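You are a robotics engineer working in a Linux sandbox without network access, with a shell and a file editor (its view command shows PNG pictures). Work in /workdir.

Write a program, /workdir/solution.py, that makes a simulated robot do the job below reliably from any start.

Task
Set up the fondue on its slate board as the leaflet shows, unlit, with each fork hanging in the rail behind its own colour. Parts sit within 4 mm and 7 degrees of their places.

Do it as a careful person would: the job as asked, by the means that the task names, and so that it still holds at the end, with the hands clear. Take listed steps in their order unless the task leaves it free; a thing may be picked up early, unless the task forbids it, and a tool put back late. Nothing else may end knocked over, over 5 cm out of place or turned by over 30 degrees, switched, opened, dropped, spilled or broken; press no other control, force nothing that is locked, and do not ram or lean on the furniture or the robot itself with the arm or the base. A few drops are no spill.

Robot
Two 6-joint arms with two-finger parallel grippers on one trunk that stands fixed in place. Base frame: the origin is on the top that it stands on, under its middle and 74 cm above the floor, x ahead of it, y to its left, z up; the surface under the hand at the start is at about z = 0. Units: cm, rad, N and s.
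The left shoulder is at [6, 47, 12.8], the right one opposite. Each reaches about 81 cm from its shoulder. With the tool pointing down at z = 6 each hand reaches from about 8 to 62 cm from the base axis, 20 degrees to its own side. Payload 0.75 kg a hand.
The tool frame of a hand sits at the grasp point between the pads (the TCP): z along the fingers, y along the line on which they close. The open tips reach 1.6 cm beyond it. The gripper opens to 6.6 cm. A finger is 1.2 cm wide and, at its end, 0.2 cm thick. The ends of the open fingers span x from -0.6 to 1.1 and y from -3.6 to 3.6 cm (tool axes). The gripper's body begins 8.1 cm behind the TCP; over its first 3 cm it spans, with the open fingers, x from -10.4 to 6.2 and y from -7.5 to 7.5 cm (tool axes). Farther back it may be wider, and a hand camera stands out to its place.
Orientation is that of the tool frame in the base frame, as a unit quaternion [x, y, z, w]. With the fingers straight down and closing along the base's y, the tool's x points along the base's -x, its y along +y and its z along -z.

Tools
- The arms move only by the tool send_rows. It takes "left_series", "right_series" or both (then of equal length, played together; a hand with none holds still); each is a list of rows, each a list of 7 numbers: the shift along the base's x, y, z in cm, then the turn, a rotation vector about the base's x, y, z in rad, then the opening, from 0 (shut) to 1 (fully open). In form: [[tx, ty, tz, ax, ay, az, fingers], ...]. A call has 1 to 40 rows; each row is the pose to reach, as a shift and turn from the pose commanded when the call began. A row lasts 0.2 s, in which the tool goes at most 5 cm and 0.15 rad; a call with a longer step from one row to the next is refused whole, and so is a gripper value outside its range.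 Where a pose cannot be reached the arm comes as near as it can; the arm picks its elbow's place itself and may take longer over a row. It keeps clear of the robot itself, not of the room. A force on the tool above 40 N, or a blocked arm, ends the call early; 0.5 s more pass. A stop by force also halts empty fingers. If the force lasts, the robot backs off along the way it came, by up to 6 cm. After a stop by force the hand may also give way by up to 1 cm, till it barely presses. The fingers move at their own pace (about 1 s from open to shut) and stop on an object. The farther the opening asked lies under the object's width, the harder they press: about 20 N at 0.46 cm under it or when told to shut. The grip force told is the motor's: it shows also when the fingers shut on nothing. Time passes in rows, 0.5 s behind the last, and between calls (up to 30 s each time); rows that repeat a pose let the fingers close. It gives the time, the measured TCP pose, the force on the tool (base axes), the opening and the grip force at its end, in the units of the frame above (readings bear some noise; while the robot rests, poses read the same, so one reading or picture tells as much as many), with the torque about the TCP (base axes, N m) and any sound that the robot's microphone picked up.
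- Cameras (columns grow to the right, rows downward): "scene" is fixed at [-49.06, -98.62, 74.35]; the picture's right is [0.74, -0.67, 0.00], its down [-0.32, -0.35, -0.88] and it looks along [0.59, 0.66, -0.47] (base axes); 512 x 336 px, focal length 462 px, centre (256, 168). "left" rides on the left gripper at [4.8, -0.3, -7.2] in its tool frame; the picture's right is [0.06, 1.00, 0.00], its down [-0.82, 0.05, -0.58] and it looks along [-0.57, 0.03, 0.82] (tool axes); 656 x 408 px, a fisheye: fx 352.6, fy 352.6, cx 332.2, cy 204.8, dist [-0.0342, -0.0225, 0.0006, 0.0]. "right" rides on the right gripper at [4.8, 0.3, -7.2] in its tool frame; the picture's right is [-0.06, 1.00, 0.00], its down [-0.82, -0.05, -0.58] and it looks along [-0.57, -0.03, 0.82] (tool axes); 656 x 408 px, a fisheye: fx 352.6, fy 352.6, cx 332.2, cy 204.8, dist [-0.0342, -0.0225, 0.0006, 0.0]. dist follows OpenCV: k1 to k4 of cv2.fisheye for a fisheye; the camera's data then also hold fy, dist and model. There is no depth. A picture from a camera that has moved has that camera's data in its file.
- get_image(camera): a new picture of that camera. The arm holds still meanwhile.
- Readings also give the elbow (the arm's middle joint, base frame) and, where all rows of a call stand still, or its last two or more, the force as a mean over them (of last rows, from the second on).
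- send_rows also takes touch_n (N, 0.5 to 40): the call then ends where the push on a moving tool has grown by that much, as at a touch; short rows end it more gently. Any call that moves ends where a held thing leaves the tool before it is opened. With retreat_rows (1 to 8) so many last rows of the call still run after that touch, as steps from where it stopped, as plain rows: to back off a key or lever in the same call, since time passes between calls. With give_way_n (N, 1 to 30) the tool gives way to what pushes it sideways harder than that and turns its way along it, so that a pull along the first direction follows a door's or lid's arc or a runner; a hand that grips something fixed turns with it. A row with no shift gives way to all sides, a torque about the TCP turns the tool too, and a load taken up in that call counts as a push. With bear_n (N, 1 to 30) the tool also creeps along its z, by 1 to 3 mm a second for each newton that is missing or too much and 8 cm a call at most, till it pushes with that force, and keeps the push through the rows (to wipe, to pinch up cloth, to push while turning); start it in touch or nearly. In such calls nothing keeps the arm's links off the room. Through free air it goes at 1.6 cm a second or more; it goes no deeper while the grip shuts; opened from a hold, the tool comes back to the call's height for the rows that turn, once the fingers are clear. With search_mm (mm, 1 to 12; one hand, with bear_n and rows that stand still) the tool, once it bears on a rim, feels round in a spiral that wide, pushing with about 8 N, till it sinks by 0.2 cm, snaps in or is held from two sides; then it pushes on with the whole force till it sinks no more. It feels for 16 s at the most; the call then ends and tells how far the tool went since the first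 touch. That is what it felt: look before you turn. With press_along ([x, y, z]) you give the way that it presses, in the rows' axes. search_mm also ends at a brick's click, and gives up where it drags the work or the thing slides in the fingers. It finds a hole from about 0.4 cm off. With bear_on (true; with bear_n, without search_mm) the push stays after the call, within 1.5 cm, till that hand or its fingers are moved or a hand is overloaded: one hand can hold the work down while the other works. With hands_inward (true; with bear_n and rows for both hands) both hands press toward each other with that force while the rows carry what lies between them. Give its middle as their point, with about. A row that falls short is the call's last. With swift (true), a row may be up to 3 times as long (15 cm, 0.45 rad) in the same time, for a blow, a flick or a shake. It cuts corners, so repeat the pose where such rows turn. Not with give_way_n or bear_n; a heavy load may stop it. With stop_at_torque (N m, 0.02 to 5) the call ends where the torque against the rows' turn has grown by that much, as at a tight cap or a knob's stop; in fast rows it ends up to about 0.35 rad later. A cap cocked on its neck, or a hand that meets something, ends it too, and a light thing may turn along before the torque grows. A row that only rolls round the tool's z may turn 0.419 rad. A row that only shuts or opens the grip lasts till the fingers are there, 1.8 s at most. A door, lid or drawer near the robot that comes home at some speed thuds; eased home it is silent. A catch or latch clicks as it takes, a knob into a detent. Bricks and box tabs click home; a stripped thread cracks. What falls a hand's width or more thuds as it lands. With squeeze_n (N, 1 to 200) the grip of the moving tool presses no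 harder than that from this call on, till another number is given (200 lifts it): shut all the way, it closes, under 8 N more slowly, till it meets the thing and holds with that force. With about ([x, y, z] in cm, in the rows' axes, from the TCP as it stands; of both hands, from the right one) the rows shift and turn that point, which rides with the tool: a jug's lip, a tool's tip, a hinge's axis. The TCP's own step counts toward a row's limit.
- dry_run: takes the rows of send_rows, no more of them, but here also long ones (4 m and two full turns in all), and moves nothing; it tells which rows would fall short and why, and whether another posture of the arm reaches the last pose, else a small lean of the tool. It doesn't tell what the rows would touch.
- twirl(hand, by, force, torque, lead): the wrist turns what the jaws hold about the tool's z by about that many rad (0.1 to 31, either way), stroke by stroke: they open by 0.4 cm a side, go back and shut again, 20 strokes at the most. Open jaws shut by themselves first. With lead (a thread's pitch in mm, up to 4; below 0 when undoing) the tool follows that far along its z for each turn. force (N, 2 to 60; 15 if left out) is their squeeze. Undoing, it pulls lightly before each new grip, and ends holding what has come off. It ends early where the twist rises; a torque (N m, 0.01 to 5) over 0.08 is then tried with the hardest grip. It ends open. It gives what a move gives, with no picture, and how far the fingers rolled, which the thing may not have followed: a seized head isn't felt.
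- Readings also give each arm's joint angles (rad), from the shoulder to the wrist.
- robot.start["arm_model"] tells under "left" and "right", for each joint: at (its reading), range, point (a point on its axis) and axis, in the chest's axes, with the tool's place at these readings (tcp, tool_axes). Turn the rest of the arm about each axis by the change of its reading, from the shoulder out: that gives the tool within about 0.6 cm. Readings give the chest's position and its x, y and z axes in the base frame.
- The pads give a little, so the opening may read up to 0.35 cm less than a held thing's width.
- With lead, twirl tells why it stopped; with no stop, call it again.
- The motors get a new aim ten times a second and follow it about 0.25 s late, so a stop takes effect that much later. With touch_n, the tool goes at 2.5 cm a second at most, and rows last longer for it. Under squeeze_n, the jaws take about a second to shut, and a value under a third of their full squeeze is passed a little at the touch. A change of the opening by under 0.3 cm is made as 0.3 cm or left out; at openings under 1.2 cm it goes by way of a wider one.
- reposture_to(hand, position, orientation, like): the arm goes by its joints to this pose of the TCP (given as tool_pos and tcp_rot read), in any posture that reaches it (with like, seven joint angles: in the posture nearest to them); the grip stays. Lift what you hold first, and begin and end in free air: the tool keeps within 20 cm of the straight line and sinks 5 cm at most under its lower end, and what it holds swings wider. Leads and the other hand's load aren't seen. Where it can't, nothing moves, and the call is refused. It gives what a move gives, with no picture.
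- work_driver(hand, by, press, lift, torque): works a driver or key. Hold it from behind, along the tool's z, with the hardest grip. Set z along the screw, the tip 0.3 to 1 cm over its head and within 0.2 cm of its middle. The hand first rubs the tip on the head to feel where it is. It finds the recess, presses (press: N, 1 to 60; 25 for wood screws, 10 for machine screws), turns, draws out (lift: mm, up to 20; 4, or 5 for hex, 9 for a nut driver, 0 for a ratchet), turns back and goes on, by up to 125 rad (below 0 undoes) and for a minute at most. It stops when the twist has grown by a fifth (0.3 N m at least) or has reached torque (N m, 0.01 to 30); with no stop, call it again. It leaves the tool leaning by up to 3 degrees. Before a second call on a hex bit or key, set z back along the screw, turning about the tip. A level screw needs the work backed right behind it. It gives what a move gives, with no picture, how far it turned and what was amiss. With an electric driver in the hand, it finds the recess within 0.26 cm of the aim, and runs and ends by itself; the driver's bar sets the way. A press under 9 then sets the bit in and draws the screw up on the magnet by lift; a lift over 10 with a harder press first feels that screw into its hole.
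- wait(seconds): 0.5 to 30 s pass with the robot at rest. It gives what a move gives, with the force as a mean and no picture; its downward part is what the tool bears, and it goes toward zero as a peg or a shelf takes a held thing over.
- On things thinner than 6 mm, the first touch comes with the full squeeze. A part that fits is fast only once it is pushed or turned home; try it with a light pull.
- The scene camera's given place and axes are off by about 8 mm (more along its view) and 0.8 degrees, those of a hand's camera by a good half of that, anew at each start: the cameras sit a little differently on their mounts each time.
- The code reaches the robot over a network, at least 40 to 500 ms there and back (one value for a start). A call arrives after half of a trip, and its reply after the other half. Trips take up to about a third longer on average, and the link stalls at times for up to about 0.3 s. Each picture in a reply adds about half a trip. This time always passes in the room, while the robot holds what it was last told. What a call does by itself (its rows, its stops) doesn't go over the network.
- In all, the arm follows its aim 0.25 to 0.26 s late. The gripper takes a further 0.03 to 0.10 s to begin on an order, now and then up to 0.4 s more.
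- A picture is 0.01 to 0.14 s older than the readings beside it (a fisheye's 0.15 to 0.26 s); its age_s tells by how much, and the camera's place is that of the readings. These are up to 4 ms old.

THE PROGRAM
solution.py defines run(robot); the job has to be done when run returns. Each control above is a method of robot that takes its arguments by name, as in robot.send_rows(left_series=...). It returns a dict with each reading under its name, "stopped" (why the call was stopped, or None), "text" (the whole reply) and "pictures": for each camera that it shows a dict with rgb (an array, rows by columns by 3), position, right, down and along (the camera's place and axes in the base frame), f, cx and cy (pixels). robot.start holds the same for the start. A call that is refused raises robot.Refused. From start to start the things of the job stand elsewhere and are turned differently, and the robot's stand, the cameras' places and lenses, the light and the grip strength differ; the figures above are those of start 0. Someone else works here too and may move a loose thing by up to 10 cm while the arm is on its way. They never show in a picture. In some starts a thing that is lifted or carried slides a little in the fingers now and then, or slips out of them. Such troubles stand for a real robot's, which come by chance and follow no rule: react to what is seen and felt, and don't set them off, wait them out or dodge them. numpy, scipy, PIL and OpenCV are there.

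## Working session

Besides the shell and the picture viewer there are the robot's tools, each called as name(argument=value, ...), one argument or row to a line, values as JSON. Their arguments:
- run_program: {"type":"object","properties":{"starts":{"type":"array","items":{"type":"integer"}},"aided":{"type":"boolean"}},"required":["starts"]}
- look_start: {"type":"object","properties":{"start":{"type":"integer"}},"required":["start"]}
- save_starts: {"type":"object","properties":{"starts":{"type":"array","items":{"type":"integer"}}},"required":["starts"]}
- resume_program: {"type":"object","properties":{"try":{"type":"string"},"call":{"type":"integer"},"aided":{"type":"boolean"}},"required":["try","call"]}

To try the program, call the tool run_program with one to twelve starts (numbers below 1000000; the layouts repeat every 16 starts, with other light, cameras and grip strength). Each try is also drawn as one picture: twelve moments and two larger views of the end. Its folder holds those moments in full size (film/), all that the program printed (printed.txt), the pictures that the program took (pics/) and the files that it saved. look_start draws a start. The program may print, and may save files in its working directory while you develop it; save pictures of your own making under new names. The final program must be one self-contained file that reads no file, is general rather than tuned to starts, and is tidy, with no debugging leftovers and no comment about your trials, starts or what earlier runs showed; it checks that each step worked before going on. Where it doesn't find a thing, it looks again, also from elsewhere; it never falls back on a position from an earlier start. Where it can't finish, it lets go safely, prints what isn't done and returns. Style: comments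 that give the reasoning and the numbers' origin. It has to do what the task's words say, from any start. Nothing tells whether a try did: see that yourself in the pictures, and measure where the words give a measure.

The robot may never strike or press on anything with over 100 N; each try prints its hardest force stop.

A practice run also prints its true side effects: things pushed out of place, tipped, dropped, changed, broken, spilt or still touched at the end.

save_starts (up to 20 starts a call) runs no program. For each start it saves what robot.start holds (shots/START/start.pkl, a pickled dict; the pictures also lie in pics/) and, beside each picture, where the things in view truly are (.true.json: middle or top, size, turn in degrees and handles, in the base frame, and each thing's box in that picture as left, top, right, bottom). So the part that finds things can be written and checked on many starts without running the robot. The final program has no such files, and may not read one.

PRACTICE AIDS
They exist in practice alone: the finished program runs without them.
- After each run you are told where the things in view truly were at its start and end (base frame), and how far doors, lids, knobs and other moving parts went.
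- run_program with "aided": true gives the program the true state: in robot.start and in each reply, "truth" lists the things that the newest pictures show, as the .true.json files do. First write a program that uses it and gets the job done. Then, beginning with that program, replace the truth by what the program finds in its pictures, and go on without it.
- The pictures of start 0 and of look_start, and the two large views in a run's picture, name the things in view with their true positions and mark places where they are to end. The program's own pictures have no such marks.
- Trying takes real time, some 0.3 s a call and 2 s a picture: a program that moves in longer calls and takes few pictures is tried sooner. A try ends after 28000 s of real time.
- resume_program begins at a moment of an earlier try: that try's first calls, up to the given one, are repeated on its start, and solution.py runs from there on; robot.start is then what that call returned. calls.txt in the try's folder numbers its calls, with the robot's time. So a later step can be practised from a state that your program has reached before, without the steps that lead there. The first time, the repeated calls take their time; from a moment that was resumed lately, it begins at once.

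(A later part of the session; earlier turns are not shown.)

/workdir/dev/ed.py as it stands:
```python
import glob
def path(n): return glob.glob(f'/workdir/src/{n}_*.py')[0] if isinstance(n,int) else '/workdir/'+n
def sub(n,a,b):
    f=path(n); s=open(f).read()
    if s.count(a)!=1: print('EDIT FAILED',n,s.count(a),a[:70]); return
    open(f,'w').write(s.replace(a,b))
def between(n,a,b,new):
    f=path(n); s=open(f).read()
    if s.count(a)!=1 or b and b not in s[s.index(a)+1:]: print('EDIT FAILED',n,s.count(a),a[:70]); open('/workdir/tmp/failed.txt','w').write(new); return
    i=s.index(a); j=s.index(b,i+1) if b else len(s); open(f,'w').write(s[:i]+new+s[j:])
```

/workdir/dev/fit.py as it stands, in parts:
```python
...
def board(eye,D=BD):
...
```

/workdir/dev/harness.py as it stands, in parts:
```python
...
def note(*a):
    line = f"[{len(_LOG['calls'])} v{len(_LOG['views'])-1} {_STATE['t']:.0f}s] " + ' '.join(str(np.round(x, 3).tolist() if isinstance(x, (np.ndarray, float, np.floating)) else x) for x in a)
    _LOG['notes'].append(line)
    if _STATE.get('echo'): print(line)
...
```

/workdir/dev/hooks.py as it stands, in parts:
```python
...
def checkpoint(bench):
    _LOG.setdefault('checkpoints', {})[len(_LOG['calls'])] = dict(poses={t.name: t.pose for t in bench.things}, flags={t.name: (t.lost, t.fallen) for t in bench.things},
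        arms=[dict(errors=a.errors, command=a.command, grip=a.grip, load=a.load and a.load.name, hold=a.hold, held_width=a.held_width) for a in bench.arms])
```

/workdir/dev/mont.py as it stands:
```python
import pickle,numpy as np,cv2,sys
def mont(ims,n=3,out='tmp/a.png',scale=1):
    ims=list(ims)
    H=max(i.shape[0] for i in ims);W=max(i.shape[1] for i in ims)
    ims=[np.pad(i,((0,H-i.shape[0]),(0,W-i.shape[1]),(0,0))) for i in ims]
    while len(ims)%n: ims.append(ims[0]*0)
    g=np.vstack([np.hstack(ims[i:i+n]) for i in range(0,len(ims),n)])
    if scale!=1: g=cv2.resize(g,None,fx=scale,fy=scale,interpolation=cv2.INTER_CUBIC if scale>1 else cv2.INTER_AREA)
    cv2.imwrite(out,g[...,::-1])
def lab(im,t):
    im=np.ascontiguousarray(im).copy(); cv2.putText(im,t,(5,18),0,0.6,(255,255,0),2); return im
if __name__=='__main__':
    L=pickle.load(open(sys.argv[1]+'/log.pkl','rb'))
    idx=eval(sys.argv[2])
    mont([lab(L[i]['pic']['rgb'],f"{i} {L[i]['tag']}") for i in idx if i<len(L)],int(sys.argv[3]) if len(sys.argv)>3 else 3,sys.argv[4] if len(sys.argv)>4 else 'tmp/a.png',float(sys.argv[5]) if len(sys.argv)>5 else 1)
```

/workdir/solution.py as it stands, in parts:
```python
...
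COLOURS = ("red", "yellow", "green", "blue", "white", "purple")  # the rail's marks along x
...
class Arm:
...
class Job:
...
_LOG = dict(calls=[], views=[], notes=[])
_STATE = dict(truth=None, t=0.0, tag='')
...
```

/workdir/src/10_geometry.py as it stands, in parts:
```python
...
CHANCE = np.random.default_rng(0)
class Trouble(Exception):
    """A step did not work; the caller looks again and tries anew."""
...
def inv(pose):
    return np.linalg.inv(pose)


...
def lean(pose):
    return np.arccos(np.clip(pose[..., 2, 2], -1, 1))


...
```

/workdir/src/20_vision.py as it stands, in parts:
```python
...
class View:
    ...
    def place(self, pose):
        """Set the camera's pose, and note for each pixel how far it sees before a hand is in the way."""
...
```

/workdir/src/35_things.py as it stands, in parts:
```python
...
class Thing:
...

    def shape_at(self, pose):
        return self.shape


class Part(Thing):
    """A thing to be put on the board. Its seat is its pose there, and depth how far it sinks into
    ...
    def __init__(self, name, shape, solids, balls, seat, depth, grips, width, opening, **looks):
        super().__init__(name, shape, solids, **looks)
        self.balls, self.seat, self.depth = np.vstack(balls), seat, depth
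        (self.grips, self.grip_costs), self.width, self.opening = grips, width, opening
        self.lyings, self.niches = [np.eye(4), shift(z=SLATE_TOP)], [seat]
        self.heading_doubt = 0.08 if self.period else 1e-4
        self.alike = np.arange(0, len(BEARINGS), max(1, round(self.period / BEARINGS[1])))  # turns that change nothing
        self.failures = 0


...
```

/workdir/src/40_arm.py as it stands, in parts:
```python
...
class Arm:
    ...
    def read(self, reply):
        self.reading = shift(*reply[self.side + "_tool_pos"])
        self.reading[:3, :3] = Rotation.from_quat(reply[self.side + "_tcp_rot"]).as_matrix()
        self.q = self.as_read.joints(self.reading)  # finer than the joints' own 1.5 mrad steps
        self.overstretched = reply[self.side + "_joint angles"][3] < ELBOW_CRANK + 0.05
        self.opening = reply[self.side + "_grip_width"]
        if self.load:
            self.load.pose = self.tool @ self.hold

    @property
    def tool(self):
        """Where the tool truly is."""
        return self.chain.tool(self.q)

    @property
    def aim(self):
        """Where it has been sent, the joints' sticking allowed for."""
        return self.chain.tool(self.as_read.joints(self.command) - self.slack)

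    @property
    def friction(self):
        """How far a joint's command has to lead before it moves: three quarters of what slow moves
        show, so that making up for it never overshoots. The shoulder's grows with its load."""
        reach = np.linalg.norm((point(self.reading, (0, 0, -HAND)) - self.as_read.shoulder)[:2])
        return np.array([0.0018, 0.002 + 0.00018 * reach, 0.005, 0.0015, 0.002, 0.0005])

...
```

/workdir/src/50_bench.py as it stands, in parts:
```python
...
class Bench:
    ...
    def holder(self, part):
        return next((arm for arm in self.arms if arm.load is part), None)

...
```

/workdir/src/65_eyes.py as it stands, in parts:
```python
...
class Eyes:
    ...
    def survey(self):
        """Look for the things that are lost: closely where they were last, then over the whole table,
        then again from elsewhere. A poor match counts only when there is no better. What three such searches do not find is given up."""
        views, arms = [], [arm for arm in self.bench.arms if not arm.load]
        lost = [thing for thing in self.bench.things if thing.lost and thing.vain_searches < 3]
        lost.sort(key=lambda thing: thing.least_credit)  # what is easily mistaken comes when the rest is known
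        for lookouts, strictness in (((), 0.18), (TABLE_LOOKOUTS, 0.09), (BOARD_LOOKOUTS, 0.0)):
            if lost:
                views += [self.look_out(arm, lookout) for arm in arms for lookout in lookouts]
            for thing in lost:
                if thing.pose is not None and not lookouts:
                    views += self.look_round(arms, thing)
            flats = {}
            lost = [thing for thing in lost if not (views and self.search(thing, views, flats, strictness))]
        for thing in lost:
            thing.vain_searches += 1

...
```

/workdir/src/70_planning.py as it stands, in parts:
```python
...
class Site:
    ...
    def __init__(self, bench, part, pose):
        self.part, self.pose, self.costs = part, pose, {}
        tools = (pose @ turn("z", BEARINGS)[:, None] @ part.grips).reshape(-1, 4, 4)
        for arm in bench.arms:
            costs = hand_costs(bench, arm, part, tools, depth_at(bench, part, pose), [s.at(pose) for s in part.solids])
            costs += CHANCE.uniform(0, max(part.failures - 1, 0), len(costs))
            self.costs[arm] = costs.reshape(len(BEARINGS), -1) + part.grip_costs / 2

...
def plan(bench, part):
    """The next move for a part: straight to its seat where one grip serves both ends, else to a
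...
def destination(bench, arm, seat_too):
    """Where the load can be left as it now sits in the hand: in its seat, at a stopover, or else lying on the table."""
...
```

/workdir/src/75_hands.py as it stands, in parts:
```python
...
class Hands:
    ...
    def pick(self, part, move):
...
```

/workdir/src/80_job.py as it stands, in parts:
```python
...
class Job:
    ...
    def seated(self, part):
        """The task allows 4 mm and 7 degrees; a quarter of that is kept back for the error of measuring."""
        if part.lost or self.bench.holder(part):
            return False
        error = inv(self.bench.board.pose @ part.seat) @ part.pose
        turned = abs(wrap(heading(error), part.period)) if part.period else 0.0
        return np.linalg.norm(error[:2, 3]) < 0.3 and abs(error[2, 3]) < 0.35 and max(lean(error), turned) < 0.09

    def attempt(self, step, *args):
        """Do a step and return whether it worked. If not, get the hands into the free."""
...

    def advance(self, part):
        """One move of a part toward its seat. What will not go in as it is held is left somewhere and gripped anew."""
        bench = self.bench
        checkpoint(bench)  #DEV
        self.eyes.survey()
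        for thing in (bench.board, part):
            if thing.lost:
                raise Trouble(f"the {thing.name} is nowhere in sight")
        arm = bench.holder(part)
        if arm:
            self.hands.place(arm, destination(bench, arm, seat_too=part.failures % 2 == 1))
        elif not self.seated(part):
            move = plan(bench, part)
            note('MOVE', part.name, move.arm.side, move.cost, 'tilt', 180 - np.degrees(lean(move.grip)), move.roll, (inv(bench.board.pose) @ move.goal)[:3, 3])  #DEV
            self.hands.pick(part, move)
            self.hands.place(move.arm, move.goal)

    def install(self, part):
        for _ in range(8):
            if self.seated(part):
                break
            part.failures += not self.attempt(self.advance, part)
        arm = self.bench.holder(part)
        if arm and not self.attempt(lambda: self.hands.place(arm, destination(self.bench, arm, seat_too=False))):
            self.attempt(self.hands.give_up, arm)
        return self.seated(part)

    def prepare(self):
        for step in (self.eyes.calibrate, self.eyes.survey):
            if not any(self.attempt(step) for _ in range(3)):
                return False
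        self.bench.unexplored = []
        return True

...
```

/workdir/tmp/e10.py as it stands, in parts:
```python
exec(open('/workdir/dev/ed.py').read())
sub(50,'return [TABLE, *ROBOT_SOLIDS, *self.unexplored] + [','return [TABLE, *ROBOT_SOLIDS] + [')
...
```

```bash
cd /workdir && grep -n -B8 -A10 "TROUBLE" runs/021_start19/notes.txt | grep -v " lower " | cut -c1-170; cat dev/track.py; cat dev/x_work.py; cat dev/resume.py; cat dev/harness.py
```

```text
387-[887 v109 1240s]   placed [0.0, -0.0, -0.02, 0.04, -0.03, 0.0] TRUE [-0.1, -2.32, 11.3] 179
388-[887 v109 1240s] MOVE splash guard left 1.33 tilt 18.0 0.0 [0.0, -2.2, 14.1]
389-[894 v110 1256s]   confirm#75 109 1.0 1.0 turn [0.0, 0.0, 0.0] nose [0.02, -0.02, 0.05]
390-[898 v111 1260s]   confirm#76 89 1.0 1.0 turn [0.0, 0.0, -0.0] nose [0.04, 0.03, -0.0]
391-[903 v111 1265s]   at grip [-0.001, -0.0, 0.002] [0.025, 0.031, 0.072] 0.201
392-[904 v111 1267s]   closed 0.23 [0.0, -0.002, 0.004] [0.015, 0.013, 0.072]
393-[907 v111 1270s]   lifted 0.65 [0.003, -0.003, 0.004] [-0.016, 0.079, 0.027] -0.458
394-[908 v111 1271s] STOP stopped in row 1 (left hand): the held thing left the tool; the commanded pose is now the measured one t: 1270.8 | left_tool_pos: [33.62, 42.39,
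395:[908 v111 1271s] TROUBLE the splash guard has slipped out
396-[911 v111 1276s]     view 2392 1.107 [0, 0, 0, 0, 0, 0, 0] 27.0 1.1 -75.0 2.2
397-[914 v112 1280s]     view 2392 1.161 [0, 0, 0, 0, 0, 0, 0] 27.0 1.1 -165.0 0.7
398-[917 v113 1286s]   search splash guard#77 272 0.99 0.99 turn [0.0, -0.01, 0.0] nose [0.71, -0.03, -3.58]
399-[917 v113 1286s] MOVE splash guard left 1.32 tilt 18.0 0.0 [0.0, -2.2, 14.1]
400-[922 v114 1294s]   confirm#78 106 1.0 1.0 turn [0.0, 0.0, 0.0] nose [0.03, 0.01, 0.04]
401-[926 v115 1298s]   confirm#79 90 1.0 1.0 turn [0.0, 0.0, -0.0] nose [-0.0, 0.01, 0.0]
402-[930 v115 1302s]   at grip [0.002, 0.004, -0.001] [-0.042, 0.06, -0.031] 0.385
403-[931 v115 1304s]   closed 0.21 [0.002, 0.001, 0.005] [-0.042, 0.041, -0.012]
404-[934 v115 1307s]   lifted 0.21 [0.002, -0.0, -0.001] [0.034, 0.038, 0.076] -0.526
405-[938 v115 1320s]     view 843 1.332 [0, 0, 0, 0, 0, 0, 0, 0, 0] 24.0 0.75 -45.0 2.5
exec(open('/workdir/dev/load.py').read())
# track.py RUN side name lo hi : truth of the nearest such part to that hand
L=pickle.load(open('runs/'+sys.argv[1]+'/log.pkl','rb')); side=sys.argv[2]; last=None
for i,(n,kw,r) in enumerate(L['calls']):
    if int(sys.argv[4])<=i+1<=int(sys.argv[5]) and isinstance(r,dict) and side+'_tool_pos' in r:
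        P=[t for t in r.get('truth') or [] if sys.argv[3] in t['name'] and 'rest' not in t['name']]
        if not P: continue
        t=min(P,key=lambda t:np.linalg.norm(np.subtract(t['centre'],r[side+'_tool_pos'])))
        s=f"{t['yaw']} {t.get('size')} w{r[side+'_grip_width']:.2f}"
        if s!=last: print(i+1,t['centre'],s)
        last=s
def run(robot):
    job = resumed(robot)
    for a in job.bench.arms:
        if a.load: a.load.failures = 1; job.install(a.load)
    job.set_up(); job.finish()
# usage: resume.py RUN [CALL]  -> tmp/resume.py (defines resumed(robot) and a run that goes on with the work)
import pickle,sys,base64
L=pickle.load(open(sys.argv[1]+'/log.pkl','rb'))
if len(sys.argv)<3:
    print({k:[a['load'] for a in c['arms'] if a['load']] for k,c in L['checkpoints'].items()}); sys.exit()
blob=base64.b64encode(pickle.dumps((L['start'],L['checkpoints'][int(sys.argv[2])]))).decode()
open('/workdir/tmp/resume.py','w').write(f'''
def resumed(robot):
    import base64
    start, c = _pickle.loads(base64.b64decode("{blob}"))
    now = robot.start; robot.start = start; _LOG['start'] = start
    job = Job(robot); bench = job.bench; bench.unexplored = []
    T = {{t.name: t for t in bench.things}}
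    for n, p in c['poses'].items(): T[n].pose = p; T[n].lost, T[n].fallen = c['flags'][n] if 'flags' in c else (p is None, False)
    for a, s in zip(bench.arms, c['arms']):
        a.set_errors(s['errors']); a.command, a.grip, a.hold, a.held_width = s['command'], s['grip'], s['hold'], s['held_width']
        a.load = T.get(s['load']); a.read(now if 'left_tool_pos' in now else robot.wait(seconds=0.5))
    _LOG['errors'] = {{a.side: a.errors.copy() for a in bench.arms}}; _LOG['board'] = bench.board.pose
    return job
''')

# ======================= development harness (never part of the final file) =======================
import pickle as _pickle, time as _time, traceback as _traceback
_LOG = dict(calls=[], views=[], notes=[])
_STATE = dict(truth=None, t=0.0, tag='')
def _strip(reply):
    r = dict(reply)
    r['pictures'] = {c: {k: v for k, v in p.items() if k != 'rgb'} for c, p in (reply.get('pictures') or {}).items()}
    return r
class _Recorder:
    def __init__(s, robot):
        s._r, s.start, s.Refused = robot, robot.start, robot.Refused
        _LOG['start'] = _strip(robot.start); _STATE['truth'] = robot.start.get('truth')
    def __getattr__(s, name):
        def call(**kw):
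            try:
                reply = getattr(s._r, name)(**kw)
            except s.Refused as e:
                _LOG['calls'].append((name, kw, str(e))); raise
            _LOG['calls'].append((name, kw, _strip(reply)))
            if reply.get('truth'): _STATE['truth'] = reply['truth']
            _STATE['t'] = reply.get('t', _STATE['t'])
            if name == 'send_rows' and (reply['stopped'] or 'short' in reply['text']): note('STOP', reply['stopped'], reply['text'][:300].replace('\n', ' | '))
            return reply
        return call
def note(*a):
    line = f"[{len(_LOG['calls'])} v{len(_LOG['views'])-1} {_STATE['t']:.0f}s] " + ' '.join(str(np.round(x, 3).tolist() if isinstance(x, (np.ndarray, float, np.floating)) else x) for x in a)
    _LOG['notes'].append(line)
    if _STATE.get('echo'): print(line)
_picture = Arm.picture
def _logged_picture(arm):
    v = _picture(arm); v.index = len(_LOG['views'])
    _LOG['views'].append(dict(call=len(_LOG['calls']), side=arm.side, tag=_STATE['tag'], q={a.side: a.q for a in (arm, arm.other)},
                              opening={a.side: a.opening for a in (arm, arm.other)}, errors={a.side: a.errors.copy() for a in (arm, arm.other)}))
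    return v
Arm.picture = _logged_picture
_solve = Calibration.solve
def _logged_solve(self):
    r = _solve(self); b = self.bench.board.pose
    _STATE.setdefault('costs', []).append(int(self.cost))
    if len(self.fingers) == 2 and not _STATE.get('said'):
        _STATE['said'] = 1
        note('calib', _STATE['costs'], self.jumps, r, self.values[30:], *[a.errors for a in self.bench.arms])
    _LOG['errors'] = {a.side: a.errors.copy() for a in self.bench.arms}; _LOG['board'] = b
    return r
Calibration.solve = _logged_solve
#HOOKS
_run = run
def run(robot):
    t0 = _time.process_time()
    try:
        _run(_Recorder(robot))
    except Exception:
        note(_traceback.format_exc()); print(_traceback.format_exc()[-900:])
    finally:
        note('cpu', _time.process_time() - t0)
        if not _STATE.get('echo'):
            _pickle.dump(_LOG, open('log.pkl', 'wb')); open('notes.txt', 'w').write('\n'.join(_LOG['notes']) + '\n')
```

```bash
cd /workdir && cat > tmp/e11.py <<'EOF'
exec(open('/workdir/dev/ed.py').read())
sub(35, """        self.failures = 0
""", """        self.failures = []  # the arm of each move that has failed with it
""")
sub(70, """    After failures chance is mixed into them, so that the same move is not tried over and over.\"\"\"""",
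 """    An arm's failures add to its costs by chance, so that the same move is not tried over and over.\"\"\"""")
sub(70, """            costs += CHANCE.uniform(0, max(part.failures - 1, 0), len(costs))
""", """            costs += max(part.failures.count(arm) - 1, 0) * CHANCE.uniform(1.5, 2.5, len(costs))
""")
between(80, "    def advance(self, part):", "    def prepare(self):", '''    def advance(self, part):
        """One move of a part toward its seat. What will not go in as it is held is left somewhere and gripped anew."""
        bench = self.bench
        checkpoint(bench)  #DEV
        self.eyes.survey()
        for thing in (bench.board, part):
            if thing.lost:
                raise Trouble(f"the {thing.name} is nowhere in sight")
        arm = bench.holder(part)
        try:
            if arm:
                self.hands.place(arm, destination(bench, arm, seat_too=len(part.failures) % 2 == 1))
            elif not self.seated(part):
                move = plan(bench, part)
                note('MOVE', part.name, move.arm.side, move.cost, 'tilt', 180 - np.degrees(lean(move.grip)), move.roll, (inv(bench.board.pose) @ move.goal)[:3, 3])  #DEV
                arm = move.arm
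                self.hands.pick(part, move)
                self.hands.place(arm, move.goal)
        except Trouble:
            part.failures.append(arm)
            raise

    def install(self, part):
        for _ in range(12):
            if self.seated(part) or part.given_up or self.bench.board.given_up:
                break
            self.attempt(self.advance, part)
        arm = self.bench.holder(part)
        if arm and not self.attempt(lambda: self.hands.place(arm, destination(self.bench, arm, seat_too=False))):
            self.attempt(self.hands.give_up, arm)
        return self.seated(part)

''')
sub(35, """    def shape_at(self, pose):
        return self.shape


class Part""", """    @property
    def given_up(self):
        return self.vain_searches == 3

    def shape_at(self, pose):
        return self.shape


class Part""")
sub(65, "if thing.lost and thing.vain_searches < 3]", "if thing.lost and not thing.given_up]")
EOF
python3 tmp/e11.py && cat src/20_vision.py
```

```text
# ---------------------------------------------------------------------------------------------
# Pictures, and fitting outlines to them
#
# An outline is an array with one row per sample: its place (3), its direction (3), the contrast
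# expected across it (3) and a weight. Seen from the eye, the thing lies to the left of the
# direction. A contrast is a difference of log colours, inside less outside, so exposure and
# colour cast drop out; all zeros stand for "any edge", as on steel, which mirrors the room.
# ---------------------------------------------------------------------------------------------

BLACK_LEVEL = 12.0  # added before taking logs, so that grain in the dark does not count as edges
LENS_RIM = 350      # px from the centre; beyond it the fisheye's corners are black
WORK_AREA = ((-4, 82), (-72, 72))  # x and y of the table as far as the arms reach
CELL = 0.25                        # of the pictures that are laid flat on it


class View:
    """A hand camera's picture, with the pose that it was taken from."""

    def __init__(self, picture, arm):
        self.rgb, self.fields = picture["rgb"].astype(np.float32), {}
        self.focal = np.array([picture["f"], picture["fy"]])
        self.centre = np.array([picture["cx"], picture["cy"]])
        self.dist = picture["dist"]
        self.arm, self.q, self.opening = arm, arm.q, arm.opening
        self.other_arm = np.vstack([arm.other.balls(arm.other.q, loaded=False), arm.other.upper_balls(arm.other.q)])
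        self.place(arm.camera(self.q))

    def place(self, pose):
        """Set the camera's pose, and note for each pixel how far it sees before a hand is in the way."""
        self.pose, self.eye = pose, pose[:3, 3]
        self.free = np.zeros(self.rgb.shape[:2], np.float32)
        cv2.circle(self.free, tuple(int(c) for c in self.centre), LENS_RIM, 999.0, -1)
        balls = carry(inv(pose), self.other_arm)
        ranges = np.linalg.norm(balls[:, :3], axis=1)
        for i in np.argsort(-ranges):
            if balls[i, 2] > 0:
                u, v = self.lens(balls[i, :3])
                cv2.circle(self.free, (int(u), int(v)), int(self.focal[0] * balls[i, 3] / ranges[i]), ranges[i], -1)
        for side in (1, -1):
            corners = apply(inv(self.arm.mount), (FINGER_HULL + (0, self.opening / 2, 0)) * (1, side, 1))
            between = np.linspace(corners[:, None], corners[None], 5).reshape(-1, 3)
            hull = cv2.convexHull(self.lens(between).astype(np.int32))
            cv2.fillPoly(self.free, [hull], 0.0)
            cv2.polylines(self.free, [hull], True, 0.0, 9)

    def of_tool(self, rgb):
        """The same camera in the tool's frame, with its own fingers in sight."""
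        view = copy.copy(self)
        view.rgb, view.fields = rgb, {}
        view.place(self.arm.mount)
        view.free[:] = 999.0
        return view

    def bulge(self, angle):
        a = angle * angle
        return 1 + a * (self.dist[0] + a * (self.dist[1] + a * (self.dist[2] + a * self.dist[3])))

    def lens(self, p):
        """Pixels of points in the camera's frame (OpenCV's fisheye model)."""
        r = np.hypot(p[..., 0], p[..., 1]) + 1e-12
        angle = np.minimum(np.arctan2(r, p[..., 2]), 1.5)
        return self.centre + self.focal * p[..., :2] * (angle * self.bulge(angle) / r)[..., None]

    def pixels(self, points):
        return self.lens((points - self.eye) @ self.pose[:3, :3])

    def sees(self, points, pixels=None, border=3):
        pixels = self.pixels(points) if pixels is None else pixels
        limit = np.array(self.free.shape[::-1]) - 1 - border
        u, v = np.moveaxis(np.clip(pixels, 0, limit).astype(int), -1, 0)
        inside = ((pixels > border) & (pixels < limit)).all(-1)
        return inside & (self.free[v, u] > np.linalg.norm(points - self.eye, axis=-1))

    def colours(self, points):
        """Log colours at a two-dimensional array of points, and which of them are in sight."""
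        pixels = self.pixels(points).astype(np.float32)
        rgb = cv2.remap(self.rgb, pixels[..., 0], pixels[..., 1], cv2.INTER_LINEAR, borderMode=cv2.BORDER_REPLICATE)
        return np.log(rgb + BLACK_LEVEL), self.sees(points, pixels)

    def slopes(self, blur):
        if blur not in self.fields:
            self.fields[blur] = slopes(np.log(self.rgb + BLACK_LEVEL), blur)
        return self.fields[blur]

    def trace(self, outline, pose):
        """An outline's pixels, outward normals and visibility, at a pose or a stack of poses."""
        points = apply(pose, outline[:, :3])
        pixels = self.pixels(points)
        along = unit(self.pixels(apply(pose, outline[:, :3] + 0.01 * outline[:, 3:6])) - pixels)
        return pixels, along[..., ::-1] * (-1, 1), self.sees(points, pixels)

    def edges_near(self, pixels, normals, contrast, reach):
        """The four best edges along each normal: their offsets (px) and strengths (0 to 1)."""
        steps = span(reach + 2, 0.5)
        profile = 0
        for aside in (-0.8, 0.0, 0.8):
            at = pixels[:, None] + normals[:, None] * steps[:, None] + aside * normals[:, None, ::-1] * (1, -1)
            at = at.astype(np.float32)
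            profile = profile + cv2.remap(self.rgb, at[..., 0], at[..., 1], cv2.INTER_LINEAR,
                                          borderMode=cv2.BORDER_REPLICATE) / 3
        profile = cv2.GaussianBlur(profile, (5, 1), 0.9)
        # Dividing by the local level works like a log, but does not pull the edge to its dark side.
        drop = (profile[:, :-4] - profile[:, 4:]) / (cv2.blur(profile, (21, 1))[:, 2:-2] + BLACK_LEVEL)
        reply = edge_reply(drop, contrast[:, None])
        a, b, c = reply[:, :-2], reply[:, 1:-1], reply[:, 2:]
        peaks = np.where((b > a) & (b >= c), b, 0)
        offsets = steps[3:-3] + 0.5 * np.clip((a - c) / (2 * (a - 2 * b + c) - 1e-9), -0.5, 0.5)
        best = np.argsort(-peaks, 1)[:, :4]
        peaks = np.take_along_axis(peaks, best, 1)
        return np.take_along_axis(offsets, best, 1), peaks ** 2 / (peaks ** 2 + 1)


def edge_reply(drop, contrast):
    """How well a drop of log colour matches the expected contrast; 1 is a faint but sure edge."""
    size = np.linalg.norm(contrast, axis=-1).astype(drop.dtype)
    tint_only = (size > 0) & (abs(contrast.sum(-1)) < 1e-6)  # then brightness, which the background sets, counts little
    drop = drop - (tint_only * dot(drop, np.full(3, 0.28, drop.dtype)))[..., None]
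    whole = np.sqrt(dot(drop, drop)) + 1e-6
    matching = np.maximum(dot(drop, unit(contrast).astype(drop.dtype)), 0) ** 2 / whole
    return np.where(size > 0, matching / np.clip(0.3 * size, 0.05, 0.35), whole / 0.25)


def slopes(log_colours, blur):
    """Both gradients of a picture, scaled so that a sharp step gives its own height."""
    soft = cv2.GaussianBlur(log_colours, (0, 0), blur)
    return np.stack([cv2.Sobel(soft, -1, 1, 0), cv2.Sobel(soft, -1, 0, 1)], -2) * np.float32(2.5 * blur / 8)


def scores(shape, poses, views, blur=2.0):
    """How well the outline lies on the pictures' edges (0 to 1), for each of a stack of poses.
    The poses must be so much alike that the same edges face the eye."""
    score = np.zeros(len(poses))
    for view in views:
        outline = shape(point(inv(poses[len(poses) // 2]), view.eye))
        outline = outline[::1 + len(outline) // 130]
        field = view.slopes(blur)
        for i in range(0, len(poses), 1000):
            pixels, normals, seen = view.trace(outline, poses[i:i + 1000])
            u, v = np.moveaxis((pixels * seen[..., None] + 0.5).astype(int), -1, 0)
            reply = edge_reply(-(field[v, u] * normals[..., None]).sum(-2), outline[:, 6:9])
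            score[i:i + 1000] += np.where(seen, np.tanh(reply / 2), 0.25) @ outline[:, 9] / (outline[:, 9].sum() + 1)
    return score / len(views)


def best_of(shape, poses, views, blur=2.0):
    return poses[np.argmax(scores(shape, poses, views, blur))]


def best_turn(shape, pose, views, half):
    """The best turn of a pose about its own axis. Each is judged alone, as other edges face the eye."""
    return max(pose @ turn("z", span(half, 0.05)), key=lambda turned: scores(shape, turned[None], views)[0])


def flat_slopes(views, level):
    """The pictures laid flat at one height and blended, as gradients over the work area.
    Near and steep views count most; edges at other heights do not line up, and fade."""
    xs, ys = (np.arange(*limits, CELL) for limits in WORK_AREA)
    field, total = np.zeros((len(xs), len(ys), 2, 3), np.float32), np.zeros((len(xs), len(ys)), np.float32)
    for view in views:
        height = view.eye[2] - level
        rows, columns = (np.flatnonzero(abs(axis - c) < 1.6 * height) for axis, c in zip((xs, ys), view.eye))
        if min(len(rows), len(columns)) > 8:
            points = grid(xs[rows], ys[columns], [level]).reshape(len(rows), len(columns), 3)
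            colours, seen = view.colours(points)
            weight = cv2.erode(seen.astype(np.uint8), np.ones((5, 5))) * (30 * height / ((points - view.eye) ** 2).sum(-1)) ** 3
            field[np.ix_(rows, columns)] += slopes(colours, 1.0) * weight[..., None, None]
            total[np.ix_(rows, columns)] += weight
    window = np.ix_(total.any(1), total.any(0))
    return xs[total.any(1)], ys[total.any(0)], (field / (total + 1e-12)[..., None, None])[window], total[window] > 0


def spot(shape, lying, level, headings, flat, count=3):
    """Likely poses of a shape anywhere on the table, given how it lies (its pose at the origin).
    Its edges at that level are slid over the flat picture in every heading."""
    xs, ys, field, seen = flat
    if not seen.any():
        return []
    outline = shape(point(inv(lying), (0.01, 0.01, 500)))
    places, along = apply(lying, outline[:, :3]), outline[:, 3:6] @ lying[:3, :3].T
    chosen = np.flatnonzero((abs(places[:, 2] - level) < 0.65) & (abs(along[:, 2]) < 0.5) & outline[:, 6:9].any(1))
    chosen = chosen[::1 + len(chosen) // 80]
    pad, replies = int(np.hypot(*places[chosen, :2].T).max() / CELL) + 2, {}
    energy = (field ** 2).sum((-1, -2)) + np.float32(1e-6)
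    best, best_heading = np.zeros(seen.shape, np.float32), np.zeros(seen.shape)
    for angle in headings:
        total = np.zeros_like(best)
        for i, (u, v, _) in zip(chosen, np.rint(apply(turn("z", angle), places[chosen]) / CELL).astype(int) + pad):
            way = int(np.rint((angle + np.arctan2(along[i, 1], along[i, 0])) * 8 / PI)) % 16 * PI / 8
            key = (way, *outline[i, 6:9])
            if key not in replies:
                drop = field[..., 0, :] * np.float32(np.cos(way)) - field[..., 1, :] * np.float32(np.sin(way))
                reply = np.tanh(edge_reply(drop, outline[i, 6:9]) / 2) * dot(drop, drop) / energy  # if it runs this way
                replies[key] = np.pad(np.where(seen, reply, 0.1).astype(np.float32), pad)
            total += replies[key][u:u + len(xs), v:v + len(ys)]
        best_heading[total > best] = angle
        best = np.maximum(best, total)
    peaks = np.argwhere((best == cv2.dilate(best, np.ones((13, 13)))) & (best > 0.15 * len(chosen)))
    peaks = sorted(map(tuple, peaks), key=lambda p: -best[p])[:count]
    return [shift(xs[i], ys[j]) @ turn("z", best_heading[i, j]) @ lying for i, j in peaks]


class Fit:
    """Fits a shape's pose to pictures, starting from a guess.

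    The doubt gives the guess's standard deviations: three turns and three shifts in the world's
    axes. Every sample weighs the edges near it by their distance, ever more strictly, so hidden
    stretches and stray edges drop out. Results: pose, count (samples in sight), match (the share
    of them that lie on an edge) and information (the inverse covariance that the pictures give).
    """

    STAGES = ((8, 4.0, 2.0), (5, 2.0, 1.0), (4, 1.0, 0.7))  # reach, first and last tolerance (px)
    DISCORD = 1.0  # px by which each of several pictures may be off against the others

    def __init__(self, shape, guess, views, doubt):
        self.pose, self.count, self.match, self.information = guess, 0, 0.0, np.zeros((6, 6))
        scaled = np.kron(np.eye(2), guess[:3, :3]) / np.array(doubt)[:, None]
        prior = np.eye(6 + 2 * len(views)) / (self.DISCORD if len(views) > 1 else 1e-3) ** 2
        prior[:6, :6] = scaled.T @ scaled
        step = np.zeros(len(prior))  # of the pose, and each picture's offset
        for reach, first, last in self.STAGES:
            rows = [row for row in (self.measure(shape, views, i, reach) for i in range(len(views))) if row]
            if not rows:
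                self.count, self.match = 0, 0.0
                return
            slope, offsets, strength, weight = (np.concatenate(column) for column in zip(*rows))
            pull = prior[:, :6] @ to_step(inv(guess) @ self.pose)
            for tolerance in np.geomspace(first, last, 8):
                share = strength * np.exp(-0.5 * ((offsets - (slope @ step)[:, None]) / tolerance) ** 2)
                share /= share.sum(1, keepdims=True) + 0.15
                trust = weight / (4 * tolerance ** 2)  # neighbouring samples err alike; about four count as one
                information = (slope.T * share.sum(1) * trust) @ slope
                step = np.linalg.solve(information + prior, slope.T @ ((share * offsets).sum(1) * trust) - pull)
            self.pose, self.information = self.pose @ to_pose(step[:6]), information[:6, :6]
            self.count, self.match = len(share), np.average(share.sum(1) > 0.4, weights=weight)
            step[:6] = 0

    def measure(self, shape, views, index, reach):
        """For each sample in one picture: how it moves with the unknowns, and the edges near it."""
        view = views[index]
        outline = shape(point(inv(self.pose), view.eye))
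        pixels, normals, seen = view.trace(outline, self.pose)
        if seen.sum() < 4:
            return None
        outline, pixels, normals = outline[seen], pixels[seen], normals[seen]
        nudged = view.pixels(apply(self.pose @ to_pose(np.eye(6) * 1e-5), outline[:, :3]))
        slope = np.c_[dot(nudged - pixels, normals).T / 1e-5, np.kron(np.eye(len(views))[index], normals)]
        offsets, strength = view.edges_near(pixels, normals, outline[:, 6:9], reach)
        # Nearer than 18 cm a pixel is finer than the shapes are true (0.5 mm), so it counts for less.
        scale = np.minimum(np.linalg.norm(apply(self.pose, outline[:, :3]) - view.eye, axis=1, keepdims=True) / 18, 1)
        return slope * scale, offsets * scale, strength, outline[:, 9]
```

```bash
cd /workdir && cat dev/slides.py; OMP_NUM_THREADS=1 python3 dev/slides.py "021*" | cut -c1-220; grep -h -A6 "slipped" runs/*/notes.txt | grep "search" | cut -c1-150; python3 -c "
import json,glob
f=sorted(glob.glob('shots/0/pics/*scene.true.json'))[0]
print(json.dumps(json.load(open(f)))[:1500])"
```

```text
# true in-hand slides from aided logs: jumps of the part's centre in the tool's frame between consecutive calls
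exec(open('/workdir/dev/load.py').read())
for d in sorted(glob.glob('runs/'+sys.argv[1])):
    L=pickle.load(open(d+'/log.pkl','rb')); out=[]
    for k,f in enumerate(L['fits']):
        if f['what']=='hold' and len(f['views'])>1:
            s=to_step(f['pose']@inv(f['before']))[:3]; m=(f['pose']-f['before'])[:3,3]
            if np.linalg.norm(s[:2])>.09 or np.linalg.norm(m)>.55: out.append(f"{f['name'][:3]}{f['name'][-3:]}#{k} {np.linalg.norm(s[:2]):.2f} {m.round(1).tolist()} m{f['match']:.2f};")
    print(d[5:],*out)
021_start17 fonpot#64 0.10 [0.3, 0.6, -0.4] m0.77;
021_start18
021_start19
021_start21 fonpot#69 0.07 [-0.3, 0.3, -0.4] m0.79;
021_start22 fonpot#69 0.10 [-0.4, 0.3, -0.2] m0.78;
021_start23
[829 v98 1158s]   search flame regulator#76 328 0.91 0.91 turn [-0.0, 0.01, 0.03] nose [-0.81, 1.66, -3.71]
[1134 v136 1567s]   search splash guard#109 58 0.66 0.66 turn [-0.01, -0.02, 1.69] nose [23.51, 0.44, 2.73]
[1182 v151 1633s]   search splash guard#115 272 0.87 0.87 turn [-0.01, -0.01, 3.03] nose [-23.01, 1.09, -14.07]
[680 v103 1053s]   search burner holder#53 244 0.95 0.95 turn [-0.01, 0.0, -0.0] nose [-0.16, 0.12, -2.84]
[917 v113 1286s]   search splash guard#77 272 0.99 0.99 turn [0.0, -0.01, 0.0] nose [0.71, -0.03, -3.58]
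{"time_s": 0.0, "things": [{"name": "fondue board", "centre": [41.3, 3.6, 6.3], "size": [29.0, 20.0, 12.6], "yaw": -89.0, "tilt": 0, "foot_top_z": [0.0, 12.6], "box": [201, 117, 304, 197]}, {"name": "burner holder", "centre": [13.3, 4.3, 1.1], "size": [5.9, 5.9, 2.2], "yaw": -38.0, "tilt": 0, "foot_top_z": [0.0, 2.2], "box": [170, 189, 190, 205]}, {"name": "fuel tin", "centre": [25.7, 3.4, 1.6], "size": [5.2, 5.2, 3.2], "yaw": 113.0, "tilt": 0, "foot_top_z": [0.0, 3.2], "box": [207, 174, 223, 191]}, {"name": "flame regulator", "centre": [22.5, -9.7, 0.9], "size": [11.2, 5.9, 1.7], "yaw": -116.0, "tilt": 0, "foot_top_z": [0.0, 1.7], "box": [222, 194, 242, 216]}, {"name": "pot stand", "centre": [36.6, 27.4, 3.5], "size": [11.8, 11.8, 7.0], "yaw": -95.0, "tilt": 0, "foot_top_z": [0.0, 7.0], "box": [180, 127, 214, 158]}, {"name": "fondue pot", "centre": [54.8, 33.8, 3.6], "size": [17.6, 12.7, 7.1], "yaw": -109.0, "tilt": 0, "foot_top_z": [0.0, 7.1], "box": [209, 110, 242, 137]}, {"name": "splash guard", "centre": [27.8, 49.7, 1.1], "size": [13.2, 13.2, 2.2], "yaw": 148.0, "tilt": 0, "foot_top_z": [0.0, 2.2], "box": [127, 130, 163, 146]}, {"name": "fondue fork", "centre": [34.3, -33.7, 1.8], "size": [1.2, 1.2, 17.0], "yaw": -89.0, "tilt": 90, "foot_top_z": [1.2, 2.4], "box": [303, 207, 344, 234]}, {"name": "fondue fork", "centre": [34.0, -21.1, 1.8], "size": [1.2, 1.2, 17.0], "yaw": -89.0, "tilt": 90, "foot_top_z": [1.2, 2.4], "box": [269, 190, 310, 215]}, {"name": "fondue fork", 
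```

```bash
cd /workdir && cat > dev/x_drop.py <<'EOF'
# dev only: let go of each listed part once, some rows after it has been gripped, to practise the recovery
_DROPS = dict(names=None, lo=4, hi=30, budget=None)
_plain_send = Arm.send
def _dropping_send(self, commands):
    if _DROPS['budget'] is None:
        rng = np.random.default_rng(int(abs(_LOG['start']['left_tool_pos'][0]) * 1000) + _DROPS.get('seed', 0))
        _DROPS['budget'] = {p.name: int(rng.integers(_DROPS['lo'], _DROPS['hi'])) for p in _STATE['bench'].parts if any(n in p.name for n in _DROPS['names'])}
    budget = _DROPS['budget']
    if self.load and self.load.name in budget:
        part = self.load; k = budget[part.name]
        if k < len(commands):
            del budget[part.name]
            _plain_send(self, commands[:k + 1])
            note('DROP', part.name, part.pose[:3, 3].round(1), round(lean(part.pose), 2))
            self.load = None; self.grip = min((part.width + 1.5) / 6.6, 1)
            _plain_send(self, [self.command] * 5)
            self.grip = 0.0; _plain_send(self, [self.command] * 5)
            self.robot.get_image(camera='scene')
            P = [t for t in _STATE['truth'] or [] if t['name'] == ('fondue fork' if isinstance(part, Fork) else part.name)]
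            t = P[COLOURS.index(part.colour)] if len(P) == 6 else min(P, key=lambda t: np.linalg.norm(t['centre'][:2] - part.pose[:2, 3]), default=None)
            if t: note('LANDED', len(P), t['centre'], t['yaw'], t['tilt'], t['foot_top_z'], self.opening); print('dropped', part.name, 'from', part.pose[2, 3].round(), 'to', t['centre'], t['tilt'])
            part.lost, part.fallen = True, True
            raise Trouble(f"the {part.name} has slipped out")
        budget[part.name] -= len(commands)
    _plain_send(self, commands)
Arm.send = _dropping_send
EOF
cat > tmp/x_forks.py <<'EOF'
_DROPS['names'] = ['fork']
_plain_setup = Job.set_up
def _forks_only(self):
    self.stack = []; _plain_setup(self)
Job.set_up = _forks_only
EOF
cat dev/build.sh; grep -n "^COLOURS" src/*.py; grep -n "pics\|glob" dev/load.py; dev/build.sh dev dev/x_drop.py tmp/x_forks.py && python3 -c "import ast;ast.parse(open('solution.py').read())"
```

```text
#!/bin/bash
# usage: build.sh final | dev [extra files]
cd /workdir
if [ "$1" = final ]; then cat src/*.py | grep -v '#DEV$' > solution.py; else shift; cat src/*.py "$@" > solution.py; sed '/^#HOOKS/r dev/hooks.py' dev/harness.py >> solution.py; fi
python3 -m py_compile solution.py && wc -l solution.py
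src/30_shapes.py:115:COLOURS = ("red", "yellow", "green", "blue", "white", "purple")  # the rail's marks along x
1:import sys,glob,pickle,time,json,os
2:exec(''.join(open(f).read() for f in sorted(glob.glob('/workdir/src/*.py'))))
9:    fs=sorted([f for f in glob.glob(d+'/pics/*.png') if not os.path.basename(f).startswith('000_')],key=lambda f:int(os.path.basename(f).split('_')[0]))
2069 solution.py
```

```bash
cd /workdir && sed -i "s/if not os.path.basename(f).startswith('000_')\]/if not os.path.basename(f).startswith('000_') and 'scene' not in f]/" dev/load.py && sed -n 9p dev/load.py
```

```text
    fs=sorted([f for f in glob.glob(d+'/pics/*.png') if not os.path.basename(f).startswith('000_') and 'scene' not in f],key=lambda f:int(os.path.basename(f).split('_')[0]))
```

run_program(
  starts=[0,1,5],
  aided=true,
)

```text
start 0: the program ran to its end; ended at 1990 s after 1402 calls; force stops 0; side effects: none; picture: runs/022_start0/film.png
truly, at the start (base frame, cm): fondue board middle [41.3, 3.6, 6.3], turned -89.0 degrees; burner holder middle [13.3, 4.3, 1.1], turned -38.0 degrees; fuel tin middle [25.7, 3.4, 1.6], turned 113.0 degrees; flame regulator middle [22.5, -9.7, 0.9], turned -116.0 degrees; pot stand middle [36.6, 27.4, 3.5], turned -95.0 degrees; fondue pot middle [54.8, 33.8, 3.6], turned -109.0 degrees; splash guard middle [27.8, 49.7, 1.1], turned 148.0 degrees; fondue fork middle [34.3, -33.7, 1.8], turned -89.0 degrees; fondue fork middle [34.0, -21.1, 1.8], turned -89.0 degrees; fondue fork middle [34.5, -42.1, 1.8], turned -89.0 degrees; fondue fork middle [34.1, -25.3, 1.8], turned -89.0 degrees; fondue fork middle [34.4, -37.9, 1.8], turned -89.0 degrees; fondue fork middle [34.2, -29.5, 1.8], turned -89.0 degrees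; fork rest middle [35.6, -31.5, 0.8], turned -89.0 degrees
truly, at the end (base frame, cm): fondue board middle [41.3, 3.6, 6.3], turned -89.0 degrees; burner holder middle [13.3, 4.3, 1.1], turned -38.0 degrees; fuel tin middle [25.7, 3.4, 1.6], turned 113.0 degrees; flame regulator middle [22.5, -9.7, 0.9], turned -116.0 degrees; pot stand middle [36.6, 27.4, 3.5], turned -95.0 degrees; fondue pot middle [54.8, 33.8, 3.6], turned -109.0 degrees; splash guard middle [27.8, 49.7, 1.1], turned 148.0 degrees; fondue fork middle [57.9, -9.2, 1.3], turned -28.0 degrees; fondue fork middle [49.6, 9.8, 11.3], turned 90.0 degrees; fondue fork middle [44.9, -17.7, 0.6], turned -94.0 degrees; fondue fork middle [49.7, 1.7, 11.3], turned 3.0 degrees; fondue fork middle [58.5, -7.1, 1.7], turned -81.0 degrees; fondue fork middle [56.1, -20.5, 0.6], turned -95.0 degrees; fork rest middle [35.6, -31.5, 0.8], turned -89.0 degrees
 hand can take the purple fork to its place.
Setback: neither hand can take the purple fork to its place.
Setback: neither hand can take the purple fork to its place.
Setback: neither hand can take the purple fork to its place.
Setback: neither hand can take the purple fork to its place.
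Setback: neither hand can take the purple fork to its place.
Setback: neither hand can take the purple fork to its place.
Setback: neither hand can take the purple fork to its place.
Setback: neither hand can take the purple fork to its place.
Setback: neither hand can take the green fork to its place.
Setback: neither hand can take the green fork to its place.
Setback: neither hand can take the green fork to its place.
Setback: neither hand can take the green fork to its place.
Setback: neither hand can take the green fork to its place.
Setback: neither hand can take the green fork to its place.
Setback: neither hand can take the green fork to its place.
Setback: neither hand can take the green fork to its place.
Setback: neither hand can take the green fork to its place.
Setback: neither hand can take the green fork to its place.
Setback: neither hand can take the green fork to its place.
Setback: neither hand can take the green fork to its place.
Setback: neither hand can take the white fork to its place.
Setback: neither hand can take the white fork to its place.
Setback: neither hand can take the white fork to its place.
Setback: neither hand can take the white fork to its place.
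Setback: the white fork is nowhere in sight.
Setback: the white fork is nowhere in sight.
Setback: the white fork is nowhere in sight.
Setback: neither hand can take the purple fork to its place.
Setback: neither hand can take the purple fork to its place.
Setback: neither hand can take the purple fork to its place.
Setback: neither hand can take the purple fork to its place.
Setback: neither hand can take the purple fork to its place.
Setback: neither hand can take the purple fork to its place.
Setback: neither hand can take the purple fork to its place.
Setback: neither hand can take the purple fork to its place.
Setback: neither hand can take the purple fork to its place.
Setback: neither hand can take the purple fork to its place.
Setback: neither hand can take the purple fork to its place.
Setback: neither hand can take the purple fork to its place.
Not in place: red fork, green fork, white fork, purple fork, burner holder, fuel tin, flame regulator, pot stand, fondue pot, splash guard.

start 1: the program ran to its end; ended at 1826 s after 1229 calls; force stops 0; side effects: none; picture: runs/022_start1/film.png
truly, at the start (base frame, cm): fondue board middle [42.3, -3.1, 6.3], turned -92.0 degrees; burner holder middle [23.7, -11.4, 1.1], turned 31.0 degrees; fuel tin middle [13.2, -13.9, 1.6], turned 177.0 degrees; flame regulator middle [11.4, 5.8, 0.9], turned 110.0 degrees; pot stand middle [22.0, 24.5, 3.5], turned 67.0 degrees; fondue pot middle [43.5, 24.6, 3.6], turned 143.0 degrees; splash guard middle [30.2, 47.4, 1.1], turned -4.0 degrees; fondue fork middle [32.5, -37.6, 1.8], turned -87.0 degrees; fondue fork middle [31.7, -25.0, 1.8], turned -87.0 degrees; fondue fork middle [33.0, -46.0, 1.8], turned -87.0 degrees; fondue fork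 middle [32.0, -29.2, 1.8], turned -87.0 degrees; fondue fork middle [32.7, -41.8, 1.8], turned -87.0 degrees; fondue fork middle [32.2, -33.4, 1.8], turned -87.0 degrees; fork rest middle [33.7, -35.4, 0.8], turned -87.0 degrees; leaflet middle [69.3, -33.3, 13.3], turned -96.0 degrees
truly, at the end (base frame, cm): fondue board middle [42.3, -3.1, 6.3], turned -92.0 degrees; burner holder middle [23.7, -11.4, 1.1], turned 31.0 degrees; fuel tin middle [13.2, -13.9, 1.6], turned 177.0 degrees; flame regulator middle [11.4, 5.8, 0.9], turned 110.0 degrees; pot stand middle [22.0, 24.5, 3.5], turned 67.0 degrees; fondue pot middle [43.5, 24.6, 3.6], turned 143.0 degrees; splash guard middle [30.2, 47.4, 1.1], turned -4.0 degrees; fondue fork middle [51.0, 6.6, 11.3], turned -1.0 degrees; fondue fork middle [50.8, 2.6, 11.3], turned -97.0 degrees; fondue fork middle [50.7, -1.4, 11.3], turned -91.0 degrees; fondue fork middle [54.5, -37.0, 0.6], turned 164.0 degrees; fondue fork middle [50.6, -9.6, 21.1], turned -2.0 degrees; fondue fork middle [50.4, -13.4, 11.3], turned -1.0 degrees; fork rest middle [33.7, -35.4, 0.8], turned -87.0 degrees
dropped red fork from 12.0 to [40.8, -34.5, 1.3] 95
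Setback: the red fork has slipped out.
dropped yellow fork from 14.0 to [41.6, -20.8, 0.6] 90
Setback: the yellow fork has slipped out.
Setback: neither hand can take the yellow fork to its place.
Setback: the fingers have not closed on the yellow fork.
dropped green fork from 8.0 to [32.6, -46.0, 1.8] 90
Setback: the green fork has slipped out.
dropped blue fork from 24.0 to [54.5, -37.0, 0.6] 90
Setback: the blue fork has slipped out.
Setback: neither hand can take the blue fork to its place.
Setback: neither hand can take the blue fork to its place.
Setback: neither hand can take the blue fork to its place.
Setback: neither hand can take the blue fork to its place.
Setback: neither hand can take the blue fork to its place.
Setback: neither hand can take the blue fork to its place.
Setback: neither hand can take the blue fork to its place.
Setback: neither hand can take the blue fork to its place.
Setback: neither hand can take the blue fork to its place.
Setback: neither hand can take the blue fork to its place.
Setback: neither hand can take the blue fork to its place.
dropped white fork from 10.0 to [42.0, -36.3, 1.2] 94
Setback: the white fork has slipped out.
dropped purple fork from 8.0 to [38.4, -36.4, 2.0] 100
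Setback: the purple fork has slipped out.
Setback: the purple fork is nowhere in sight.
Setback: the purple fork is nowhere in sight.
Setback: the purple fork is not where it was.
Setback: neither hand can take the blue fork to its place.
Setback: neither hand can take the blue fork to its place.
Setback: neither hand can take the blue fork to its place.
Setback: neither hand can take the blue fork to its place.
Setback: neither hand can take the blue fork to its place.
Setback: neither hand can take the blue fork to its place.
Setback: neither hand can take the blue fork to its place.
Setback: neither hand can take the blue fork to its place.
Setback: neither hand can take the blue fork to its place.
Setback: neither hand can take the blue fork to its place.
Setback: neither hand can take the blue fork to its place.
Setback: neither hand can take the blue fork to its place.
Not in place: blue fork, burner holder, fuel tin, flame regulator, pot stand, fondue pot, splash guard.

start 5: the program ran to its end; ended at 2377 s after 1531 calls; force stops 0; side effects: none; picture: runs/022_start5/film.png
truly, at the start (base frame, cm): fondue board middle [35.5, 5.5, 6.3], turned -89.0 degrees; burner holder middle [14.9, 8.8, 1.1], turned 106.0 degrees; fuel tin middle [17.5, 0.8, 1.6], turned -178.0 degrees; flame regulator middle [12.9, -7.9, 0.9], turned 171.0 degrees; pot stand middle [8.6, 21.2, 3.5], turned -101.0 degrees; fondue pot middle [46.8, 36.8, 3.6], turned -165.0 degrees; splash guard middle [27.9, 56.6, 1.1], turned 171.0 degrees; fondue fork middle [37.7, -27.9, 1.8], turned -91.0 degrees; fondue fork middle [37.9, -15.3, 1.8], turned -91.0 degrees; fondue fork middle [37.6, -36.3, 1.8], turned -91.0 degrees; fondue fork middle [37.8,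 -19.5, 1.8], turned -91.0 degrees; fondue fork middle [37.6, -32.1, 1.8], turned -91.0 degrees; fondue fork middle [37.7, -23.7, 1.8], turned -91.0 degrees; fork rest middle [39.0, -25.8, 0.8], turned -91.0 degrees; leaflet middle [64.0, -27.8, 13.3], turned -82.0 degrees
truly, at the end (base frame, cm): fondue board middle [35.5, 5.5, 6.3], turned -89.0 degrees; burner holder middle [14.9, 8.8, 1.1], turned 106.0 degrees; fuel tin middle [17.5, 0.8, 1.6], turned -178.0 degrees; flame regulator middle [12.9, -7.9, 0.9], turned 171.0 degrees; pot stand middle [8.6, 21.2, 3.5], turned -101.0 degrees; fondue pot middle [46.8, 36.8, 3.6], turned -165.0 degrees; splash guard middle [27.9, 56.6, 1.1], turned 171.0 degrees; fondue fork middle [43.7, 15.7, 11.3], turned -89.0 degrees; fondue fork middle [43.4, -12.5, 0.6], turned 123.0 degrees; fondue fork middle [43.9, 7.7, 11.3], turned -88.0 degrees; fondue fork middle [44.0, 3.7, 11.3], turned -88.0 degrees; fondue fork middle [49.4, 5.0, 0.6], turned -17.0 degrees; fondue fork middle [44.2, -4.3, 11.3], turned -88.0 degrees; fork rest middle [39.0, -25.8, 0.8], turned -91.0 degrees
e fork from 8.0 to [40.0, -18.2, 1.8] 90
Setback: the blue fork has slipped out.
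dropped white fork from 29.0 to [49.4, 5.0, 0.6] 90
Setback: the white fork has slipped out.
Setback: neither hand can take the white fork to its place.
Setback: neither hand can take the white fork to its place.
Setback: neither hand can take the white fork to its place.
Setback: neither hand can take the white fork to its place.
Setback: neither hand can take the white fork to its place.
Setback: neither hand can take the white fork to its place.
Setback: neither hand can take the white fork to its place.
Setback: neither hand can take the white fork to its place.
Setback: neither hand can take the white fork to its place.
Setback: neither hand can take the white fork to its place.
Setback: neither hand can take the white fork to its place.
dropped purple fork from 5.0 to [37.8, -23.8, 1.8] 90
Setback: the purple fork has slipped out.
Setback: neither hand can take the yellow fork to its place.
Setback: neither hand can take the yellow fork to its place.
Setback: neither hand can take the yellow fork to its place.
Setback: neither hand can take the yellow fork to its place.
Setback: neither hand can take the yellow fork to its place.
Setback: neither hand can take the yellow fork to its place.
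Setback: neither hand can take the yellow fork to its place.
Setback: neither hand can take the yellow fork to its place.
Setback: neither hand can take the yellow fork to its place.
Setback: neither hand can take the yellow fork to its place.
Setback: neither hand can take the yellow fork to its place.
Setback: neither hand can take the yellow fork to its place.
Setback: neither hand can take the white fork to its place.
Setback: neither hand can take the white fork to its place.
Setback: neither hand can take the white fork to its place.
Setback: neither hand can take the white fork to its place.
Setback: neither hand can take the white fork to its place.
Setback: neither hand can take the white fork to its place.
Setback: neither hand can take the white fork to its place.
Setback: neither hand can take the white fork to its place.
Setback: neither hand can take the white fork to its place.
Setback: neither hand can take the white fork to its place.
Setback: neither hand can take the white fork to its place.
Setback: neither hand can take the white fork to its place.
Not in place: yellow fork, white fork, burner holder, fuel tin, flame regulator, pot stand, fondue pot, splash guard.
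```

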